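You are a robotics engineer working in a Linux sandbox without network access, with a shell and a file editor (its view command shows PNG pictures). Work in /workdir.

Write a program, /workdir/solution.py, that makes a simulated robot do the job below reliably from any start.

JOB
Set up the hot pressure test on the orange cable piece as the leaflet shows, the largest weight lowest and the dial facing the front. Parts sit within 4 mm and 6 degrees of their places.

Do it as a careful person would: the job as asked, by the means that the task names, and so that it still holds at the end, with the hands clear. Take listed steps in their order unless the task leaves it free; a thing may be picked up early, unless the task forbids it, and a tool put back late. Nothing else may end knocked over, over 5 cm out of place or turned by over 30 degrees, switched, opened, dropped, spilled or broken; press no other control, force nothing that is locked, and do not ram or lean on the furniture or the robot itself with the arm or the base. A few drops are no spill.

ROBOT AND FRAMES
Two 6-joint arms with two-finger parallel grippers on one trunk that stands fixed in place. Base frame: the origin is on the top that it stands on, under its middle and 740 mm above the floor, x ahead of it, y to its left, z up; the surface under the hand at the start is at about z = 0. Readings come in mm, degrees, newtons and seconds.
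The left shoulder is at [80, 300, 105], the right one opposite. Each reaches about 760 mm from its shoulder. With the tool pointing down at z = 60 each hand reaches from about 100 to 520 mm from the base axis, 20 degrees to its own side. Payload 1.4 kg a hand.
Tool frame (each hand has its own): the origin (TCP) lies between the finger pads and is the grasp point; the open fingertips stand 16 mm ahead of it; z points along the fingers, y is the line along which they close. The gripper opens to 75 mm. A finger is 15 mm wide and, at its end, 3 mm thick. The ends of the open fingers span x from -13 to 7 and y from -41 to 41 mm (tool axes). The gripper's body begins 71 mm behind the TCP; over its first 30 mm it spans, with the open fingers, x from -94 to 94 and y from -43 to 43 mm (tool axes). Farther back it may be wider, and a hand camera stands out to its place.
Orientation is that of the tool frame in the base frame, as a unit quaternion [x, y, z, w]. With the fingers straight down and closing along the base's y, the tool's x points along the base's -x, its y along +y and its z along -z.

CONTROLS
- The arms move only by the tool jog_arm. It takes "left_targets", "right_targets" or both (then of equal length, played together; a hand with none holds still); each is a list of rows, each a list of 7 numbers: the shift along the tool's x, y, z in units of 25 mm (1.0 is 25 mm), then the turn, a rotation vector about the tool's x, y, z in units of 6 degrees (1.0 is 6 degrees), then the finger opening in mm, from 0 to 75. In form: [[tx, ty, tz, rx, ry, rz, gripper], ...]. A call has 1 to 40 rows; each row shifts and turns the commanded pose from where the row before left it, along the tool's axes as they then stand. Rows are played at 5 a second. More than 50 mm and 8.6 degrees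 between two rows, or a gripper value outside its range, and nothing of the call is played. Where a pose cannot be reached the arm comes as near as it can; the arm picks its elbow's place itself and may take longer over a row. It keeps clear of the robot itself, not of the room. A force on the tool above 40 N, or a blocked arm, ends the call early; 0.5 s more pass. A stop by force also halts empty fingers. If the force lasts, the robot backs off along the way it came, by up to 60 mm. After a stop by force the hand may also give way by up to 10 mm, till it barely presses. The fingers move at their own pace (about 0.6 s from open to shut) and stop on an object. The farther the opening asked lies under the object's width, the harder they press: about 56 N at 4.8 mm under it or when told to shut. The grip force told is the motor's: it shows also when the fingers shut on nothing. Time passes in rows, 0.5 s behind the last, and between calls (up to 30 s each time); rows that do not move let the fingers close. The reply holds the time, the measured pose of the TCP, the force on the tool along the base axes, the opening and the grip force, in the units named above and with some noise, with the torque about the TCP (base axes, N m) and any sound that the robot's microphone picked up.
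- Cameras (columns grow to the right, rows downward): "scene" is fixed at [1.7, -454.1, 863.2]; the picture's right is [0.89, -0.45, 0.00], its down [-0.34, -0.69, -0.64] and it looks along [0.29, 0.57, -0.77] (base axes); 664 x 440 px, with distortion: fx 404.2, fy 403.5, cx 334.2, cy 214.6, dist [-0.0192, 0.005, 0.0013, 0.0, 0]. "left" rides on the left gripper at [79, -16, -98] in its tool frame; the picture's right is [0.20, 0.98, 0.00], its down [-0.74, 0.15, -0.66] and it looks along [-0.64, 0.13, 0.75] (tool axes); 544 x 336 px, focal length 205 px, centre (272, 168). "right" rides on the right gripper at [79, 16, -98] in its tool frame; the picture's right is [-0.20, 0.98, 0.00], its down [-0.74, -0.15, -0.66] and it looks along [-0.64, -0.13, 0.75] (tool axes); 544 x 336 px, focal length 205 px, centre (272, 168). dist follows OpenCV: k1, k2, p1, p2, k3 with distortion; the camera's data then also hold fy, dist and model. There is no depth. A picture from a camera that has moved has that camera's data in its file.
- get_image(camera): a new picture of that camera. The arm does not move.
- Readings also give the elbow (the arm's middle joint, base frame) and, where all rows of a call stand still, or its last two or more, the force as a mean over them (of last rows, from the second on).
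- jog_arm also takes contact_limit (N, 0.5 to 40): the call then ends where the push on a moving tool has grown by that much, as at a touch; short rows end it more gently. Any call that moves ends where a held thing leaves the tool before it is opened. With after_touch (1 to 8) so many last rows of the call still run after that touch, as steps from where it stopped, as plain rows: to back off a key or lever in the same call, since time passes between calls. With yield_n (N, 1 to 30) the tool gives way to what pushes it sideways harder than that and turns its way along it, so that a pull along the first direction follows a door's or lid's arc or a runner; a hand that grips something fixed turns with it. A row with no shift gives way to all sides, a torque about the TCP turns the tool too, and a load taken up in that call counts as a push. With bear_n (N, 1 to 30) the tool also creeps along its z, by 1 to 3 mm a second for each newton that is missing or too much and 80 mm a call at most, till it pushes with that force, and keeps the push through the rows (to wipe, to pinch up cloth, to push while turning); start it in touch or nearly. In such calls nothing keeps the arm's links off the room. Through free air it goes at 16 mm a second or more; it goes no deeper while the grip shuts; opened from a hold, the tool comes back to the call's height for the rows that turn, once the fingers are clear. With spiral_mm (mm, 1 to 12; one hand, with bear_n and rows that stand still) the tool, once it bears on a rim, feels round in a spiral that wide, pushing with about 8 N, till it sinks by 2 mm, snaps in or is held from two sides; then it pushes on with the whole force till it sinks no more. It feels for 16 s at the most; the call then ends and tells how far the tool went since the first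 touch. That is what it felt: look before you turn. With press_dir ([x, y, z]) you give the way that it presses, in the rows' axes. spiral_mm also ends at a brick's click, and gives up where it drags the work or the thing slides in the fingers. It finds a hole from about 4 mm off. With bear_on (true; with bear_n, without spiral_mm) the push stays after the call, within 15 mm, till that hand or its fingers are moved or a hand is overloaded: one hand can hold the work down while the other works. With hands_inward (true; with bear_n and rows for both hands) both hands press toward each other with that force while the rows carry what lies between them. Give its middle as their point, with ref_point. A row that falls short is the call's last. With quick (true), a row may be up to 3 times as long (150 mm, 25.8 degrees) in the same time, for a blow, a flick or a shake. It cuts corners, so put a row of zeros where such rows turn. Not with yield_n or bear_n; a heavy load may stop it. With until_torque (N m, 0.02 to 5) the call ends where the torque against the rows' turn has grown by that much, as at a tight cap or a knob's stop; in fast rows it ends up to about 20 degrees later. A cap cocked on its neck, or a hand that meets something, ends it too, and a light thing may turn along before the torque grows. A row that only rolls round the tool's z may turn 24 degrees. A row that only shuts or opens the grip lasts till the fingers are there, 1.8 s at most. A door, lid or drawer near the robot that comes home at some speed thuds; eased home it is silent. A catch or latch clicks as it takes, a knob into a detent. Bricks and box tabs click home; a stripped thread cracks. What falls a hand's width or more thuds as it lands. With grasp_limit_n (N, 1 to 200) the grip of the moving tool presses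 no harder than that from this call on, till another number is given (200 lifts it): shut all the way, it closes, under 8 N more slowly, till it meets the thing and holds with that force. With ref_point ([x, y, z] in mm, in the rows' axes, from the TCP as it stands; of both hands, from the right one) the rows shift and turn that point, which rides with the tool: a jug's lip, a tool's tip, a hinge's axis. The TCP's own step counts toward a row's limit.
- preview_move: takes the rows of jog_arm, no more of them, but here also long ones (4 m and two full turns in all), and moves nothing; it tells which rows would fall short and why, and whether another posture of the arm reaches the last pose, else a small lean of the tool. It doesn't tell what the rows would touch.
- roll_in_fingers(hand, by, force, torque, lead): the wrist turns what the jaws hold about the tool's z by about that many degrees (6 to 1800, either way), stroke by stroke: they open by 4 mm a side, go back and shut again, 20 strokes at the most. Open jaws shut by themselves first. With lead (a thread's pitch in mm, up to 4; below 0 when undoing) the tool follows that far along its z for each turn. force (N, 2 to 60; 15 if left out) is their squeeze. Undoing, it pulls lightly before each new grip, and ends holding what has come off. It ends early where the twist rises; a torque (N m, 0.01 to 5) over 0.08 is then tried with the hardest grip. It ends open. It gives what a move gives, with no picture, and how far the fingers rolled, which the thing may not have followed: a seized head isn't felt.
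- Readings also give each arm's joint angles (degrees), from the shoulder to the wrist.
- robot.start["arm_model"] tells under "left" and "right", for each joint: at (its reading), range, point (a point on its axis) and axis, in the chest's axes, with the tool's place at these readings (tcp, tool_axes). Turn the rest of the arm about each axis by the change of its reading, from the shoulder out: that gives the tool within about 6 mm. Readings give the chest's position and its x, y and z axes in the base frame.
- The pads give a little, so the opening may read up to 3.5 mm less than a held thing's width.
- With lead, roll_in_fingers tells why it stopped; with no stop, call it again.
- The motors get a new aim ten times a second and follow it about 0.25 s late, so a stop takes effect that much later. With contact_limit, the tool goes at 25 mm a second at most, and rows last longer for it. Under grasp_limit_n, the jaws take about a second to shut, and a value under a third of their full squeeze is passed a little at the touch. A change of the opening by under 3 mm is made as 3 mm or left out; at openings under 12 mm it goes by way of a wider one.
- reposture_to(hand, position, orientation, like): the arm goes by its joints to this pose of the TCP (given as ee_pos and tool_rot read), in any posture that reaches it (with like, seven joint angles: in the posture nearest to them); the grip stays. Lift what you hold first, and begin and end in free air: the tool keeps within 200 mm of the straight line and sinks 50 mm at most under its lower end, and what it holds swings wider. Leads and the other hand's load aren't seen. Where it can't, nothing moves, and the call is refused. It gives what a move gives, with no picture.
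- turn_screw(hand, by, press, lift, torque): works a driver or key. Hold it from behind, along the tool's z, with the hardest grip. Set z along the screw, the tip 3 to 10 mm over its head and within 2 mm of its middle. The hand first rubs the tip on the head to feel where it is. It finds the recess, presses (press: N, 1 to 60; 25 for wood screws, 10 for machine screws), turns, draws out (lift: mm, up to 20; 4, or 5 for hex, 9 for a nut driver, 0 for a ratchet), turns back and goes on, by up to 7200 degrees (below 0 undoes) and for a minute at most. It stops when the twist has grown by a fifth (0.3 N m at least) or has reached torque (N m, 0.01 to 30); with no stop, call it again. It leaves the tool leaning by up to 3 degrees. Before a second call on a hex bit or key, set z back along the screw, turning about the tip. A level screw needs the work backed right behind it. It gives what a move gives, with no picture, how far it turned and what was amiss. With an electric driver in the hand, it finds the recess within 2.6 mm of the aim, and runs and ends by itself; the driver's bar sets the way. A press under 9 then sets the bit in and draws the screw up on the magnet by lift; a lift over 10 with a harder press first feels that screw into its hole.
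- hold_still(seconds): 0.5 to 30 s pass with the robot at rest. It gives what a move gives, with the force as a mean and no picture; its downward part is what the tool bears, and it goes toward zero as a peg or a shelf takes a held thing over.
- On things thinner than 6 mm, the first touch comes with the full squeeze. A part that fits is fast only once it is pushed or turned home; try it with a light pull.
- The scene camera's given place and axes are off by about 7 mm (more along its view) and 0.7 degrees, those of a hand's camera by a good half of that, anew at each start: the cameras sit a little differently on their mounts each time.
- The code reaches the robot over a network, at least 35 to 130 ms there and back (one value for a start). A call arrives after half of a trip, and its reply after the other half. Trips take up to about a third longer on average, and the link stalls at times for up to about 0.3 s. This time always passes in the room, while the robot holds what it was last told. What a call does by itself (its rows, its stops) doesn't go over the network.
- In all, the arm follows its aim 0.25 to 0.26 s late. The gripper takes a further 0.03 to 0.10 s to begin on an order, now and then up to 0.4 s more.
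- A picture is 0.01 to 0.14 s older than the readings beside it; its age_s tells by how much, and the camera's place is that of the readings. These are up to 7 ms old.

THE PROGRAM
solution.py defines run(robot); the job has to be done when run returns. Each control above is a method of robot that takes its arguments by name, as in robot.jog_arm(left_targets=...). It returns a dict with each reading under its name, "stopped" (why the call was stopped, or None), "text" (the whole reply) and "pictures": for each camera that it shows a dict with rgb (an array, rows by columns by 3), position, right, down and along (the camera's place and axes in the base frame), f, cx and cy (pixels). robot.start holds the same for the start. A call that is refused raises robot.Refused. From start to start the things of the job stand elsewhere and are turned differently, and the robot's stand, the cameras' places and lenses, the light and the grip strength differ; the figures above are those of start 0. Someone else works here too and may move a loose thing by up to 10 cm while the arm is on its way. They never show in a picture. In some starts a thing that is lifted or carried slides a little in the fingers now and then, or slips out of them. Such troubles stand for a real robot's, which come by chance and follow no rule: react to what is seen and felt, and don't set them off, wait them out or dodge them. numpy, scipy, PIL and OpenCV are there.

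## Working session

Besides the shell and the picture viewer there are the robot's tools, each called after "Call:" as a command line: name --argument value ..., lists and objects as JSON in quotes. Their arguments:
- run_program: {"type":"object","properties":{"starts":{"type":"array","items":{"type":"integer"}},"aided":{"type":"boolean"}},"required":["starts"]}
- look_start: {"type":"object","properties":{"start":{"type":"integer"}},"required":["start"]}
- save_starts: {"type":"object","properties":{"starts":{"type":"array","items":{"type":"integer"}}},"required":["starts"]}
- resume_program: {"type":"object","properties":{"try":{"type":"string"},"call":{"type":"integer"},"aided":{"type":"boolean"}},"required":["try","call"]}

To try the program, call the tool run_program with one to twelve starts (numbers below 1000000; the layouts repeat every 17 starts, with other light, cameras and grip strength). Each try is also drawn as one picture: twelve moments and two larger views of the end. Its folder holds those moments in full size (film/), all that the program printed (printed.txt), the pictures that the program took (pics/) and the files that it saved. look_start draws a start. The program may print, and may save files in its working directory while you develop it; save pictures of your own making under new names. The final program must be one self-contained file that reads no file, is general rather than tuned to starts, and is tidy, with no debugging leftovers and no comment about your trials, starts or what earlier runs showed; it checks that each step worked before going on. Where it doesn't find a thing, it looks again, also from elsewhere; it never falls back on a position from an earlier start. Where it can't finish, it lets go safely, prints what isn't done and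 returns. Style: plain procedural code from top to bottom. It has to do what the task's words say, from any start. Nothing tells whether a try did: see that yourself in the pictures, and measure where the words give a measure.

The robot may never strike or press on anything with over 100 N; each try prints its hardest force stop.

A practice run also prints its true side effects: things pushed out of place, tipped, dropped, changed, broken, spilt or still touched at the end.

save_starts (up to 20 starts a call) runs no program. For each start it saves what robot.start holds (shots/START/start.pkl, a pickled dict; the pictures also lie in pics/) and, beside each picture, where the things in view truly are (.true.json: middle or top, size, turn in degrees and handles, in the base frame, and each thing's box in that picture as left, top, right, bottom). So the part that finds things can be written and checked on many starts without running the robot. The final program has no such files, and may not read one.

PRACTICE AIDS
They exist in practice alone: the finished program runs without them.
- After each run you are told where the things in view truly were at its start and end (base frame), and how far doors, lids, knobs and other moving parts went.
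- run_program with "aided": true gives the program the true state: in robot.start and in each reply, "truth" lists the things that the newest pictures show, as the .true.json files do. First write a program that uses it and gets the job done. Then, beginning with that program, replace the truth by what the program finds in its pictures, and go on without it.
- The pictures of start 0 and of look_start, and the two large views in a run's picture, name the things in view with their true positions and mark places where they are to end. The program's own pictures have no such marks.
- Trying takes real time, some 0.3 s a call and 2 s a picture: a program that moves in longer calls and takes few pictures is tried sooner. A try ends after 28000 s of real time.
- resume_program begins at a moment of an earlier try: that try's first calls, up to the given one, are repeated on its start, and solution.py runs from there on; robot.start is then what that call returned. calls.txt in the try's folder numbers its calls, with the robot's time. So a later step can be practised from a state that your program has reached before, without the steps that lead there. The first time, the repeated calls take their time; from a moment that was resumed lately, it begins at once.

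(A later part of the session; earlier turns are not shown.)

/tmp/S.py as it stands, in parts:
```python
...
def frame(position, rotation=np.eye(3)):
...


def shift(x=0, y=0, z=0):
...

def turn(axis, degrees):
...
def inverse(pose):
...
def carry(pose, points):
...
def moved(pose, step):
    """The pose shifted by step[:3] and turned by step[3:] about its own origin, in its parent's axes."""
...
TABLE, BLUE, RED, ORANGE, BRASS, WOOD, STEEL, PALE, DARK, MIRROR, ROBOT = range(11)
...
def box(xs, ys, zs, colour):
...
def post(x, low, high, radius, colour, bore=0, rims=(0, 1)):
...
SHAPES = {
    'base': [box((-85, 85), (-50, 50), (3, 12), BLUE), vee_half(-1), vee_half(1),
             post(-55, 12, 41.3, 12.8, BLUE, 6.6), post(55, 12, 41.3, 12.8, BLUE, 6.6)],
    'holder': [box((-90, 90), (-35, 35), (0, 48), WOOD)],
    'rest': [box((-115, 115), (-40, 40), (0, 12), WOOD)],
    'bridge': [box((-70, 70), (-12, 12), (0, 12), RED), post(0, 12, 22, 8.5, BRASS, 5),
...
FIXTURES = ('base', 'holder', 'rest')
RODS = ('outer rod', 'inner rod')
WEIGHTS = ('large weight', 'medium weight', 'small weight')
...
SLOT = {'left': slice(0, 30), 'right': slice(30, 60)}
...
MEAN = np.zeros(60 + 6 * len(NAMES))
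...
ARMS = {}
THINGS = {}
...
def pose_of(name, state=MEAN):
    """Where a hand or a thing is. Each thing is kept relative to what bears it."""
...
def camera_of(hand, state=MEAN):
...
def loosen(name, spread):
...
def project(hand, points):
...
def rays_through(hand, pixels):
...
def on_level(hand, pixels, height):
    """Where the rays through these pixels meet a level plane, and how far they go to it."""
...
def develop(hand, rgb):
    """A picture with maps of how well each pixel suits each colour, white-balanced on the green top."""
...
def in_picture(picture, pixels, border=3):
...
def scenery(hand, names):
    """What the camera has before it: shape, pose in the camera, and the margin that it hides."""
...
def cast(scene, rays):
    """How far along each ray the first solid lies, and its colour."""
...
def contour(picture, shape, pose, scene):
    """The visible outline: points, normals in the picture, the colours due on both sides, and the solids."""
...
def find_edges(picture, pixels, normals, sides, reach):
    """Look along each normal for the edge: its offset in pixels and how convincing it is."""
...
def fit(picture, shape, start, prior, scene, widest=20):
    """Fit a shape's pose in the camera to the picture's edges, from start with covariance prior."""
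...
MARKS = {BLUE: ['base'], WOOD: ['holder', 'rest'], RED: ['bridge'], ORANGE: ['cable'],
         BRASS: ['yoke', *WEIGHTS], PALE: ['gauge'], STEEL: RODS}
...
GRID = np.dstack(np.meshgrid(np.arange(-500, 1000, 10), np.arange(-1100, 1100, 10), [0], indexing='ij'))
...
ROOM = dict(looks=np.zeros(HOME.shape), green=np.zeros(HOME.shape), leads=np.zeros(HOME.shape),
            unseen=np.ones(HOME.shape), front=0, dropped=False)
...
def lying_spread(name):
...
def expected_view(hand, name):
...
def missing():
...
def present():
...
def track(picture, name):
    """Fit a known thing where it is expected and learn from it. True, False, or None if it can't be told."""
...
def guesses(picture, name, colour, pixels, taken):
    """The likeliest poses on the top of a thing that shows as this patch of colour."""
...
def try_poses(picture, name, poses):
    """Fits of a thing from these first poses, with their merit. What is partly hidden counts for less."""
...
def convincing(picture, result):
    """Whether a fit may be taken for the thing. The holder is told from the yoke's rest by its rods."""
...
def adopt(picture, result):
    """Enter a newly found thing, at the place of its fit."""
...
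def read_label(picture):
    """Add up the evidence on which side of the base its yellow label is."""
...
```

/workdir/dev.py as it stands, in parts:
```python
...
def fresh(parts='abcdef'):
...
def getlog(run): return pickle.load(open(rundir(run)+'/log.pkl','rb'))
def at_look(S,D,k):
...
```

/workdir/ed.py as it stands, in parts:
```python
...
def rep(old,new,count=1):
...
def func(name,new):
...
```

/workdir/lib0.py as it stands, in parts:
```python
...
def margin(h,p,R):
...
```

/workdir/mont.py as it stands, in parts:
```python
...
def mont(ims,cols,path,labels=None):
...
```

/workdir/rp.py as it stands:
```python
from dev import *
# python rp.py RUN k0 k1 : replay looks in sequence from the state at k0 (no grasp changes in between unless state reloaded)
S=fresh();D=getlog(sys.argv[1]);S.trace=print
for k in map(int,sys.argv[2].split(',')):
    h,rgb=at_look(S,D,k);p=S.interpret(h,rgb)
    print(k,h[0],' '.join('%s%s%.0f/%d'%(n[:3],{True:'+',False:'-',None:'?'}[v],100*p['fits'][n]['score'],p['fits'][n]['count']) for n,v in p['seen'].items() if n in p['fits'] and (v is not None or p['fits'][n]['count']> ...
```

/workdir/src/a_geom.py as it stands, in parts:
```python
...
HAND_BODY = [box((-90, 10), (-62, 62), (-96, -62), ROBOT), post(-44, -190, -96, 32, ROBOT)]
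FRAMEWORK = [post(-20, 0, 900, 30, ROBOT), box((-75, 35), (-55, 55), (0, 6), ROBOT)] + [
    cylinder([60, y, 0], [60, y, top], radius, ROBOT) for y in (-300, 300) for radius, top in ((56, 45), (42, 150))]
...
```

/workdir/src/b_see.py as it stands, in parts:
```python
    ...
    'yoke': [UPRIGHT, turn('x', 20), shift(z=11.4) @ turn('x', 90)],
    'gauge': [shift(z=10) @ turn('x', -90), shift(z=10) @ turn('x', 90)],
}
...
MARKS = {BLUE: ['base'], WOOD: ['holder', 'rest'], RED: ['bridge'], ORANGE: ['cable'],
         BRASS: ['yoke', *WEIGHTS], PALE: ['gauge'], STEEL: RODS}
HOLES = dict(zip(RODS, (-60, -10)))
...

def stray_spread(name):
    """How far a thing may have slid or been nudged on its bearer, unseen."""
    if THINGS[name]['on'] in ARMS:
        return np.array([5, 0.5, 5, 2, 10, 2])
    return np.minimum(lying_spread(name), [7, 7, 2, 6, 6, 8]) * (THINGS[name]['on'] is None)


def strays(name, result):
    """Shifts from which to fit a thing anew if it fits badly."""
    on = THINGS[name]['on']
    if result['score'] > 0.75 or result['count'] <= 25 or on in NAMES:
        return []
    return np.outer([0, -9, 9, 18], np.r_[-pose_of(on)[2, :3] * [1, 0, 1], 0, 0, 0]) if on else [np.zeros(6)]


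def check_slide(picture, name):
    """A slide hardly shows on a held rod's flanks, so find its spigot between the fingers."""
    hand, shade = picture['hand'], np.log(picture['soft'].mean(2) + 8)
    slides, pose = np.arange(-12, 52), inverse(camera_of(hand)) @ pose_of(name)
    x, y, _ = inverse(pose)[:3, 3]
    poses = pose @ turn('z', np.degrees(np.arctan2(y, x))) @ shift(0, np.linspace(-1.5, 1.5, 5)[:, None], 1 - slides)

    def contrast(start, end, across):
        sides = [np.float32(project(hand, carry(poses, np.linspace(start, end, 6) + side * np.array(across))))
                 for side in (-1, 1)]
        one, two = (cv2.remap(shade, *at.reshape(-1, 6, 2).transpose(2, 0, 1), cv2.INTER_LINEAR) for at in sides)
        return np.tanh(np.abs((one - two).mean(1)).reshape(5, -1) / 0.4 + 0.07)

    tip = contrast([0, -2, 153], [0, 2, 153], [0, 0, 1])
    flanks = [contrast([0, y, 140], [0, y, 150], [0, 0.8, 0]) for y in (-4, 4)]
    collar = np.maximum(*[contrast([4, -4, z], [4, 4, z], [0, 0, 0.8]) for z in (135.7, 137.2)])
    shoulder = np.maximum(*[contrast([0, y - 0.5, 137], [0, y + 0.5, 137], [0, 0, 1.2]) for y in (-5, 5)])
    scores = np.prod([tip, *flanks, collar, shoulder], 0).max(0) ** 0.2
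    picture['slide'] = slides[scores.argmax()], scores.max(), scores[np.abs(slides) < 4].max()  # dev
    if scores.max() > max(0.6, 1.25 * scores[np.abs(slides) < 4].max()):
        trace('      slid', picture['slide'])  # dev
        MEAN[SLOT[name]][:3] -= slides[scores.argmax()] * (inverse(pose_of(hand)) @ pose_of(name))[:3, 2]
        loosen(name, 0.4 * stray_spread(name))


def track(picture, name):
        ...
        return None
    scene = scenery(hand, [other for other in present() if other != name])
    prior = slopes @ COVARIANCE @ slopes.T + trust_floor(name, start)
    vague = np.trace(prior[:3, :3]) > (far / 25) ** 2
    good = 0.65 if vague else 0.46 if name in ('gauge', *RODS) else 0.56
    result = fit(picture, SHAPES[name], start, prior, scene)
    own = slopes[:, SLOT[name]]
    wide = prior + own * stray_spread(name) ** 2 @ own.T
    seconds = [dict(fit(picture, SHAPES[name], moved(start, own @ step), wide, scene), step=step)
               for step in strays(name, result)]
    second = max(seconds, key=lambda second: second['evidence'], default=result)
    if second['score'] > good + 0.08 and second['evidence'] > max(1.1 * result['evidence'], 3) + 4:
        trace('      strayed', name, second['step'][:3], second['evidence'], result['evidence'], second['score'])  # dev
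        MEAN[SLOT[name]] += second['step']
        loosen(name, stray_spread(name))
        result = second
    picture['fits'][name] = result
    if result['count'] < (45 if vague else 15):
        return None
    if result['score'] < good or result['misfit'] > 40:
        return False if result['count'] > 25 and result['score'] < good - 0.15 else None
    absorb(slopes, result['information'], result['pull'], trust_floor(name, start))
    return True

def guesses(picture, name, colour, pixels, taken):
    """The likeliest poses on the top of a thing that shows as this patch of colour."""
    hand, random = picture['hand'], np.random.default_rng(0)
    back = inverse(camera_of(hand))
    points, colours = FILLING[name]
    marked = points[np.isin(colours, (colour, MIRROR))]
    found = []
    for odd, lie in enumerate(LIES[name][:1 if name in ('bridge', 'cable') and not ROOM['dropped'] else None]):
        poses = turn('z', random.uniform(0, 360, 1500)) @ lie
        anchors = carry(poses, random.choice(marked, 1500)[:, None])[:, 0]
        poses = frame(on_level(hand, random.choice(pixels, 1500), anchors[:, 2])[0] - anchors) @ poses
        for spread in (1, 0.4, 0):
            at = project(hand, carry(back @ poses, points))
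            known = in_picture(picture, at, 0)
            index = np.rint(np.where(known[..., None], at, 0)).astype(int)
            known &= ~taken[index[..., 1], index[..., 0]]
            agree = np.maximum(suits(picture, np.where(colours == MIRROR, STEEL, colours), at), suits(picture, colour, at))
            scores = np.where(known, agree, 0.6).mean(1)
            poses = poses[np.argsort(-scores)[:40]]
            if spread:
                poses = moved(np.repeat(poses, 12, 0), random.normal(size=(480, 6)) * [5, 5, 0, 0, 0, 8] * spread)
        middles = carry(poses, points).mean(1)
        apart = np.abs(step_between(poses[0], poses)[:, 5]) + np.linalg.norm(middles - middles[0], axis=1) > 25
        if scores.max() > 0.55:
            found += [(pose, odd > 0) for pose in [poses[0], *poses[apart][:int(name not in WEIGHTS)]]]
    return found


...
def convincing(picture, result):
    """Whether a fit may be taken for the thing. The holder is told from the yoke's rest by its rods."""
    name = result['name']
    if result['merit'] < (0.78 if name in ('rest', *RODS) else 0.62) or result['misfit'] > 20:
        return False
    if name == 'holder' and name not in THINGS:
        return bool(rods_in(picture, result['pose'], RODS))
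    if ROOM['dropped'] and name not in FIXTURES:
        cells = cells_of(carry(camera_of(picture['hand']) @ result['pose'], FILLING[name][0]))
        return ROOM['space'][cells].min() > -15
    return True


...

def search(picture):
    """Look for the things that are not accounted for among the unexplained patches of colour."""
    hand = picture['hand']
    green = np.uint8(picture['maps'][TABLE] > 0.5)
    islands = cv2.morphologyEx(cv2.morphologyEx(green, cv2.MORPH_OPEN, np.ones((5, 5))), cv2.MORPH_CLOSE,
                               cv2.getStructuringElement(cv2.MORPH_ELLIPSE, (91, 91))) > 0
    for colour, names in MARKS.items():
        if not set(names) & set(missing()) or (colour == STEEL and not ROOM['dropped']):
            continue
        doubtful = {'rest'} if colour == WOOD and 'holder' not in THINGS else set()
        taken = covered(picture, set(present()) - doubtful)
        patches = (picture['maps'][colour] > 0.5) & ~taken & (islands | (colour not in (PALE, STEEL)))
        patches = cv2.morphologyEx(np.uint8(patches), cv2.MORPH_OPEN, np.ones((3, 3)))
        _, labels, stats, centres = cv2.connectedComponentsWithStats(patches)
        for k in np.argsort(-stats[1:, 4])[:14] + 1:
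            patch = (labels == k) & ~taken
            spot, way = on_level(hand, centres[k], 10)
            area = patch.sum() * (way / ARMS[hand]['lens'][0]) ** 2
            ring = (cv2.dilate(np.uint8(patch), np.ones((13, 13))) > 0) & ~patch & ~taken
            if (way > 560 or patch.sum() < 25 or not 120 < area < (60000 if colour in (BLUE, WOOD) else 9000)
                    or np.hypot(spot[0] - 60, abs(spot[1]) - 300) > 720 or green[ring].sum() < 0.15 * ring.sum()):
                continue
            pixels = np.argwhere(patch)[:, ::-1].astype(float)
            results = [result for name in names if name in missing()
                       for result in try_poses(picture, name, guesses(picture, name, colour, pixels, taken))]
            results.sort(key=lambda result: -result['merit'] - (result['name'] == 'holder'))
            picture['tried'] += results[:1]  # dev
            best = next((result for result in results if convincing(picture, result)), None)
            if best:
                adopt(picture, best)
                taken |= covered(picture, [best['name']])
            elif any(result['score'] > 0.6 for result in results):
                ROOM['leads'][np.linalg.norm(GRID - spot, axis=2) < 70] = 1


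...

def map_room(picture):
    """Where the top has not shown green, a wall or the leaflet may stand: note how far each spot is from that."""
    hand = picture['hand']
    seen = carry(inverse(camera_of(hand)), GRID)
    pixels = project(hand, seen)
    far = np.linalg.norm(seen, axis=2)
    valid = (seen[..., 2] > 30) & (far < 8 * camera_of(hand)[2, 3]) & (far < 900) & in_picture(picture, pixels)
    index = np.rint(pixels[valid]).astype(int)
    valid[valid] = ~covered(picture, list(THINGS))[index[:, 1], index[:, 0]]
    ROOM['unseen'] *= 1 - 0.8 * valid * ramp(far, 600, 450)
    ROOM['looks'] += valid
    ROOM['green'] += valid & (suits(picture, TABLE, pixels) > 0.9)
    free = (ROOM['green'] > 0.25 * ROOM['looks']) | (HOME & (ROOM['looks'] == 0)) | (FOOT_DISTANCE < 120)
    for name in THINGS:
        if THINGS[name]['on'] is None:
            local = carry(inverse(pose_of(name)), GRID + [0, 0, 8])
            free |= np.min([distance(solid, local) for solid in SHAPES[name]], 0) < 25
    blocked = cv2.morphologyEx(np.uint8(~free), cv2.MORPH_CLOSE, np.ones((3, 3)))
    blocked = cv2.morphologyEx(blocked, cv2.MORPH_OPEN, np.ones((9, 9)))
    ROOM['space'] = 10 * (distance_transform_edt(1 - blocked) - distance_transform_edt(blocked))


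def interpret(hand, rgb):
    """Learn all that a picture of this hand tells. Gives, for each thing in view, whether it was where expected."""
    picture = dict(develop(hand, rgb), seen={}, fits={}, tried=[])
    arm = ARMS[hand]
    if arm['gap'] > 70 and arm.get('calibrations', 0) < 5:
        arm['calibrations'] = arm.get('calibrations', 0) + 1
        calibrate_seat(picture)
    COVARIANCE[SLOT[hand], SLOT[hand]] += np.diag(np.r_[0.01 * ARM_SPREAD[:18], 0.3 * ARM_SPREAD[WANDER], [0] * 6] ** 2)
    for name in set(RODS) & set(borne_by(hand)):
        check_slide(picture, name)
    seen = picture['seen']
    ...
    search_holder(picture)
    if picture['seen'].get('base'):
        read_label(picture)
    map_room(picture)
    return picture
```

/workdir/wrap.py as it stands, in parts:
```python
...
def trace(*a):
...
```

View /workdir/v/a.png

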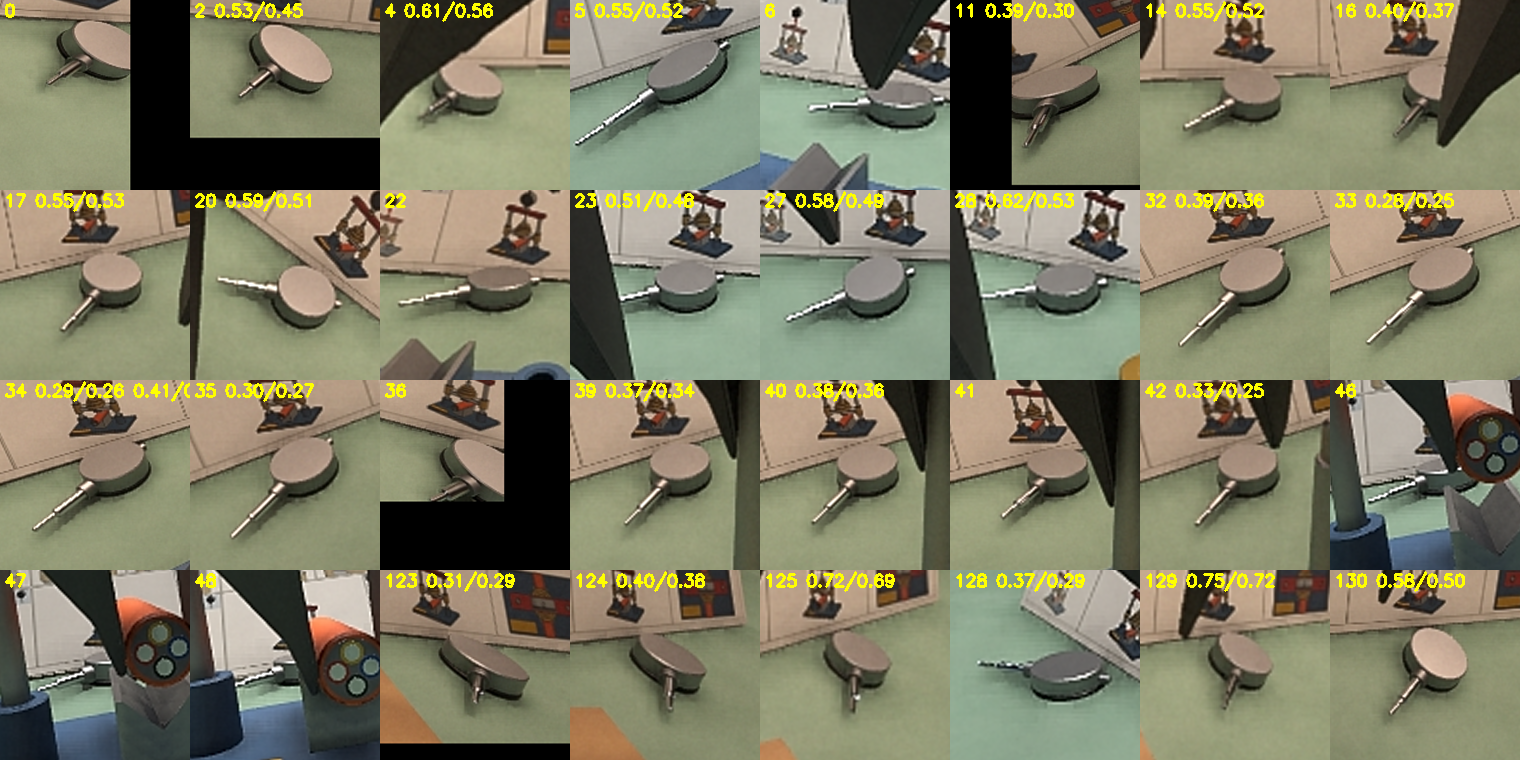

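```bash
cd /workdir && export OMP_NUM_THREADS=1 && cat > t20.py <<'E'
from dev import *
S=fresh();D=getlog('015_start3');ims=[];labs=[]
at_look(S,D,147);G=S.pose_of('gauge')@S.turn('z',180);B=S.pose_of('base');G=S.inverse(B)@G
for k in [2,5,20,23,34,40,130,147]:
    h,rgb=at_look(S,D,k);pic=S.develop(h,rgb);S.THINGS.pop('gauge',None)
    g=(S.pose_of('base') if k>4 else B)@G
    r=S.try_poses(pic,'gauge',[(g,0)])[0];r2=S.try_poses(pic,'gauge',[(g@S.turn('z',180),0)])[0];T=r['pose']
    p=S.carry(T,[[0,0,0]]);u=S.project(h,p)[0];s=190/(62*205/p[0,2]);M=np.float32([[-s,0,190+u[0]*s],[0,-s,190+u[1]*s]])
    im=cv2.warpAffine(np.ascontiguousarray(rgb[...,::-1]),M,(380,380),flags=cv2.INTER_CUBIC)
    P,N,sd,_=S.contour(pic,S.SHAPES['gauge'],T,S.scenery(h,S.present()));px=S.project(h,S.carry(T,P));o,m=S.find_edges(pic,px,N,sd,2)
    for x,a,b,c in zip(px,o,m,sd.T):
        tell=c[0]!=c[1] and S.MIRROR not in c
        cv2.circle(im,tuple((M@[*x,1]).astype(int)),2,(255,255,0) if not tell else (0,255,0) if b>.3 and abs(a)<1 else (0,0,255),-1)
    ims.append(im);labs.append('%d %.2f/%d up %.2f'%(k,r['score'],r['count'],r2['score']))
mont(ims,4,'v/a.png',labs)
E
python t20.py
```

```text
(no output)
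```

View /workdir/v/a.png

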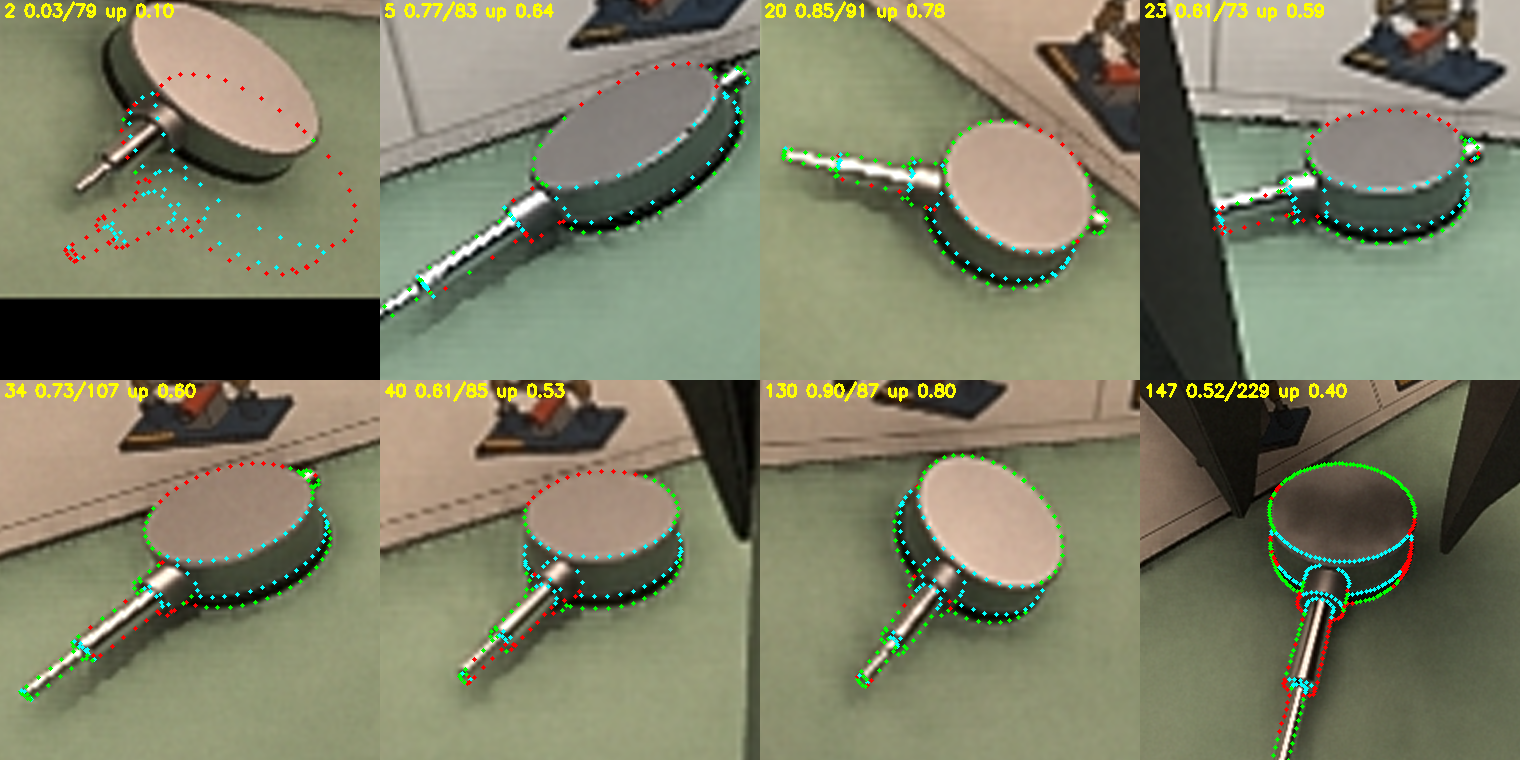

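```bash
cd /workdir && export OMP_NUM_THREADS=1 && cp -r src src_015 && cat > e.py <<'E'
from ed import *
rep("""FRAMEWORK = [post(-20, 0, 900, 30, ROBOT), box((-75, 35), (-55, 55), (0, 6), ROBOT)] + [""",
    """FRAMEWORK = [post(-20, 0, 900, 30, ROBOT), post(-20, 0, 100, 46, ROBOT), box((-75, 35), (-55, 55), (0, 6), ROBOT)] + [""")
func('covered','''
def silhouette(picture, shape, pose):
    """Mask of the pixels that a shape takes up at this pose in the camera, with a small margin."""
    mask = np.zeros(picture['soft'].shape[:2], np.uint8)
    for ends in (carry(pose, solid['corners']) for solid in shape):
        if ends[:, 2].min() > 5:
            cv2.fillConvexPoly(mask, cv2.convexHull(np.rint(project(picture['hand'], ends)).astype(np.int32)), 1)
    return widened(mask, 2)


def widened(mask, pixels):
    return cv2.dilate(np.uint8(mask), np.ones((2 * pixels + 1, 2 * pixels + 1))) > 0


def covered(picture, names):
    """Mask of the pixels that the robot and these things take up."""
    hand = picture['hand']
    height, width = picture['soft'].shape[:2]
    if 'robot' not in picture:
        pixels = np.dstack(np.meshgrid(np.arange(1.5, width, 4), np.arange(1.5, height, 4)))
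        hit = np.isfinite(cast(scenery(hand, []), rays_through(hand, pixels.reshape(-1, 2)))[0])
        picture['robot'] = widened(cv2.resize(np.uint8(hit.reshape(pixels.shape[:2])), (width, height)), 2)
    return np.any([picture['robot']] + [silhouette(picture, shape, pose) for shape, pose, _ in scenery(hand, names)[3:]], 0)


def backdrop(picture, taken):
    """Mask of the stretches without green that are too wide to be a part, such as the leaflet and the wall."""
    hand, (height, width) = picture['hand'], taken.shape
    scale = on_level(hand, np.dstack(np.meshgrid(np.arange(width), np.arange(height))), 0)[1] / ARMS[hand]['lens'][0]
    green = cv2.morphologyEx(np.uint8(picture['maps'][TABLE] > 0.5), cv2.MORPH_OPEN, np.ones((3, 3))) > 0
    core = (distance_transform_edt(~green) * scale > 48) & ~taken
    return distance_transform_edt(~core) * scale < 52
''')
rep("""    'gauge': [shift(z=10)""","""    'gauge': [shift(z=10)""")
rep("""BRASS: ['yoke', *WEIGHTS], PALE: ['gauge'], STEEL: RODS}""","""BRASS: ['yoke', *WEIGHTS], STEEL: ['gauge', *RODS]}""")
func('search','''
def search(picture):
    """Look for the things that are not accounted for among the unexplained patches of colour."""
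    hand, green = picture['hand'], picture['maps'][TABLE] > 0.5
    for colour, marked in MARKS.items():
        names = [name for name in marked if name in missing() and (name not in RODS or ROOM['dropped'])]
        if not names:
            continue
        doubtful = {'rest'} if colour == WOOD and 'holder' not in THINGS else set()
        taken = covered(picture, set(present()) - doubtful)
        if colour == STEEL:
            taken |= backdrop(picture, taken)
        patches = cv2.morphologyEx(np.uint8((picture['maps'][colour] > 0.5) & ~taken), cv2.MORPH_OPEN, np.ones((3, 3)))
        _, labels, stats, centres = cv2.connectedComponentsWithStats(patches)
        for k in np.argsort(-stats[1:, 4])[:14] + 1:
            patch = (labels == k) & ~taken
            spot, way = on_level(hand, centres[k], 10)
            area = patch.sum() * (way / ARMS[hand]['lens'][0]) ** 2
            ring = widened(patch, 6) & ~patch & ~taken
            if (way > 560 or patch.sum() < 25 or not 120 < area < (60000 if colour in (BLUE, WOOD) else 12000)
                    or np.hypot(spot[0] - 60, abs(spot[1]) - 300) > 720 or green[ring].sum() < 0.15 * ring.sum()):
                continue
            pixels = np.argwhere(patch)[:, ::-1].astype(float)
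            results = [result for name in names if name in missing()
                       for result in try_poses(picture, name, guesses(picture, name, colour, pixels, taken))]
            results.sort(key=lambda result: -result['merit'] - (result['name'] == 'holder'))
            picture['tried'] += results[:1]  # dev
            best = next((result for result in results if convincing(picture, result)), None)
            if best:
                adopt(picture, best)
                taken |= covered(picture, [best['name']])
            elif any(result['score'] > 0.6 for result in results):
                ROOM['leads'][np.linalg.norm(GRID - spot, axis=2) < 70] = 1
''')
rep("""    marked = points[np.isin(colours, (colour, MIRROR))]""","""    marked = points if colour == STEEL else points[colours == colour]""")
rep("""    if ROOM['dropped'] and name not in FIXTURES:
        cells""","""    if name in MARKS[STEEL]:
        mask = silhouette(picture, SHAPES[name], result['pose'])
        if np.mean((picture['maps'][PALE] * ~picture['robot'])[widened(mask, 4) & ~mask]) > 0.3:
            return False
    if ROOM['dropped'] and name not in FIXTURES:
        cells""")
func('stray_spread','''
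def stray_spread(name):
    """How far a thing may have slid or been nudged on its bearer, unseen."""
    on = THINGS[name]['on']
    if on in ARMS:
        return np.array([5, 0.5, 5, 2, 10, 2])
    return np.array([1, 1, 3, 2, 2, 2]) if on else np.minimum(lying_spread(name), [7, 7, 2, 6, 6, 8])


def displace(name, change):
    """Take a thing to lie otherwise than was thought, by this change in its own axes."""
    THINGS[name]['pose'] = moved(THINGS[name]['pose'], MEAN[SLOT[name]]) @ change
    MEAN[SLOT[name]] = 0
    loosen(name, stray_spread(name))
''')
func('strays','''
def strays(name, result):
    """Other ways in which a thing may lie, as changes in its own axes. A rod's flanks fit in all of them."""
    on, down = THINGS[name]['on'], -pose_of(name)[2, :3]
    if name in RODS and on not in FIXTURES:
        slides = shift(z=np.array([0, -36, -18, 18, 36]))
        return slides if on else np.vstack([slides, slides @ shift(z=153) @ turn('x', 180)])
    if result['score'] > 0.75 or result['count'] <= 25:
        return []
    return frame(np.outer([0, -9, 9, 18] if on in ARMS else [0, -6, -12] if on else [0], down))
''')
rep("""    hand, shade = picture['hand'], np.log(picture['soft'].mean(2) + 8)
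    slides,""","""    hand, shade = picture['hand'], np.log(picture['soft'].mean(2) + 8)
    slides,""")
rep("""    if scores.max() > max(0.6, 1.25 * scores[np.abs(slides) < 4].max()):
        trace('      slid', picture['slide'])  # dev
        MEAN[SLOT[name]][:3] -= slides[scores.argmax()] * (inverse(pose_of(hand)) @ pose_of(name))[:3, 2]
        loosen(name, 0.4 * stray_spread(name))""","""    if pose_of(name)[2, 2] > 0.7 and scores.max() > max(0.68, 1.25 * scores[np.abs(slides) < 4].max()):
        trace('      slid', *map(float, picture['slide']))  # dev
        displace(name, shift(z=-slides[scores.argmax()]))""")
rep("""    seconds = [dict(fit(picture, SHAPES[name], moved(start, own @ step), wide, scene), step=step)
               for step in strays(name, result)]""","""    seconds = [dict(fit(picture, SHAPES[name], start @ change, wide, scene), change=change)
               for change in strays(name, result)]""")
rep("""        trace('      strayed', name, second['step'][:3], second['evidence'], result['evidence'], second['score'])  # dev
        MEAN[SLOT[name]] += second['step']
        loosen(name, stray_spread(name))
        result = second""","""        trace('      strayed', name, second['change'][:3, 3], second['evidence'], result['evidence'], second['score'])  # dev
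        displace(name, second['change'])
        result, (start, slopes) = second, expected_view(hand, name)""")
rep("""def map_room(picture):""",'''def read_dial(picture):
    """The dial has ten numerals and the back is plain: turn the gauge round if it was taken the wrong way."""
    hand = picture['hand']
    pose = inverse(camera_of(hand)) @ pose_of('gauge') @ shift(z=21)
    eye, angles = inverse(pose)[:3, 3], np.radians(np.arange(0, 360, 6))
    rings = np.arange(14, 19)[:, None, None] * np.c_[np.cos(angles), 0 * angles, np.sin(angles)]
    seen = carry(pose, rings.reshape(-1, 3) + [0, 10 * np.sign(eye[1]), 0])
    pixels = project(hand, seen)
    clear = in_picture(picture, pixels) & (cast(scenery(hand, set(present()) - {'gauge'}), seen)[0] > 1)
    clear = clear.reshape(5, -1).all(0)
    shade = np.log(cv2.remap(picture['soft'][..., 1], *np.float32(pixels).T.reshape(2, 5, -1), cv2.INTER_LINEAR) + 1)
    ripple = np.clip(shade - (np.roll(shade, 3, 1) + np.roll(shade, -3, 1)) / 2, -0.2, 0.2)
    numerals = np.abs(ripple * clear @ np.exp(10j * angles)).max() / max(clear.sum(), 1)
    across = 34 * ARMS[hand]['lens'][0] * abs(eye[1]) / (eye @ eye)
    if clear.mean() > 0.6 and ((numerals > 0.04 and across > 8) if eye[1] > 0 else (numerals < 0.02 and across > 15)):
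        trace('      gauge flipped', numerals, across)  # dev
        displace('gauge', turn('z', 180))
        track(picture, 'gauge')


def map_room(picture):''')
rep("""    if picture['seen'].get('base'):
        read_label(picture)
""","""    if seen.get('base'):
        read_label(picture)
    if seen.get('gauge'):
        read_dial(picture)
""")
E
python e.py && python sv.py 015_start3,015_start2,015_start4,015_start5,015_start10,015_start14,014_start1,014_start13,012_start0,012_start9; python rp.py 015_start5 53,54,55,56,61,62,63,65,68
```

```text
015_start3 29 missing [] {'hol': 0, 'out': 0, 'inn': 0, 'res': 1, 'cab': 1, 'med': 1, 'gau': 2, 'bas': 4, 'yok': 5, 'lar': 5, 'sma': 5, 'bri': 6} bad []
015_start2 6 missing [] {'gau': 0, 'res': 1, 'cab': 1, 'hol': 2, 'out': 2, 'inn': 2, 'bas': 4, 'lar': 4, 'med': 4, 'sma': 4, 'bri': 5, 'yok': 5} bad []
015_start4 8 missing [] {'bas': 1, 'bri': 1, 'gau': 1, 'res': 4, 'cab': 4, 'lar': 4, 'med': 4, 'yok': 5, 'sma': 5, 'hol': 7, 'out': 7, 'inn': 7} bad []
015_start5 9 missing [] {'res': 1, 'hol': 4, 'gau': 4, 'out': 4, 'inn': 4, 'bas': 5, 'cab': 5, 'bri': 7, 'med': 7, 'yok': 8, 'lar': 8, 'sma': 8} bad [('cable', array([ 2., -8.,  2.,  1.,  1.])), ('small weight', array([-5., -9.,  0.,  0., -0.])), ('yoke', array([ -6., -10.,   2.,  -1.,  -0.]))]
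015_start10 7 missing [] {'yok': 0, 'res': 1, 'gau': 2, 'cab': 3, 'med': 4, 'sma': 4, 'bas': 5, 'lar': 5, 'hol': 6, 'bri': 6, 'out': 6, 'inn': 6} bad [('rest', array([-8., 39., -0., -0., -0.]))]
015_start14 8 missing [] {'res': 1, 'cab': 1, 'hol': 2, 'out': 2, 'inn': 2, 'yok': 3, 'med': 4, 'sma': 4, 'gau': 4, 'bas': 5, 'bri': 5, 'lar': 7} bad [('inner rod', array([ -5., -50.,  -1.,  -0.,   0.]))]
014_start1 13 missing [] {'res': 1, 'cab': 1, 'hol': 2, 'bri': 4, 'bas': 5, 'yok': 5, 'lar': 5, 'med': 5, 'out': 7, 'inn': 7, 'sma': 8, 'gau': 12} bad []
014_start13 19 missing [] {'res': 0, 'cab': 1, 'bas': 4, 'bri': 4, 'gau': 4, 'lar': 6, 'sma': 6, 'hol': 9, 'out': 9, 'inn': 9, 'yok': 14, 'med': 18} bad []
012_start0 12 missing [] {'hol': 0, 'gau': 0, 'res': 1, 'out': 2, 'inn': 2, 'cab': 3, 'yok': 4, 'bas': 6, 'lar': 6, 'med': 6, 'sma': 8, 'bri': 11} bad [('bridge', array([-3.,  8.,  0.,  1.,  0.]))]
012_start9 13 missing [] {'res': 1, 'hol': 2, 'out': 2, 'inn': 2, 'cab': 3, 'bas': 5, 'yok': 5, 'med': 5, 'gau': 5, 'bri': 6, 'sma': 8, 'lar': 12} bad [('gauge', array([30., 15.,  0., 64., -1.]))]
53 r out+77/129
54 r out+62/194
55 r out+75/102
      strayed outer rod [ 0.  0. 36.] 50.08912906876698 41.350606786934385 0.9414765254333367
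56 r out+94/100
      strayed base [-0.  0. -0.] 31.78349796379076 21.56314652140301 0.7918702687534128
      strayed outer rod [  0.   0. 171.] 49.48474924749068 7.771593311753397 0.6465798518721624
61 l bas+79/94 hol+98/104 med+74/15 gau+95/50 out+65/187 inn+69/38
      strayed outer rod [  0.   0. 171.] 78.25794578852638 3.6971461830656196 0.7001896404072653
62 l bas+81/76 hol+98/109 lar+82/16 gau+67/37 out+70/275
      strayed outer rod [ 0.  0. 36.] 34.18007406888978 5.160763183851469 0.8838755833837926
63 l bas+72/101 hol+99/130 lar+81/15 out+88/72 inn+49/22
      strayed outer rod [ 0.  0. 36.] 33.91124480254187 5.593976781765621 0.8801765197566046
65 l bas+67/125 hol+95/133 out+88/73 inn+49/28
      strayed outer rod [  0.   0. 153.] 77.76869650792908 13.220607423967074 0.7900954843525166
68 l bas+77/94 hol+98/105 gau+78/37 out+79/246 inn+90/15
```

```bash
cd /workdir && export OMP_NUM_THREADS=1 && python sv.py 012_start9 5,6,11,12
```

```text
012_start9 13 missing [] {'res': 1, 'hol': 2, 'out': 2, 'inn': 2, 'cab': 3, 'bas': 5, 'yok': 5, 'med': 5, 'gau': 5, 'bri': 6, 'sma': 8, 'lar': 12} bad [('gauge', array([30., 15.,  0., 64., -1.]))]
```

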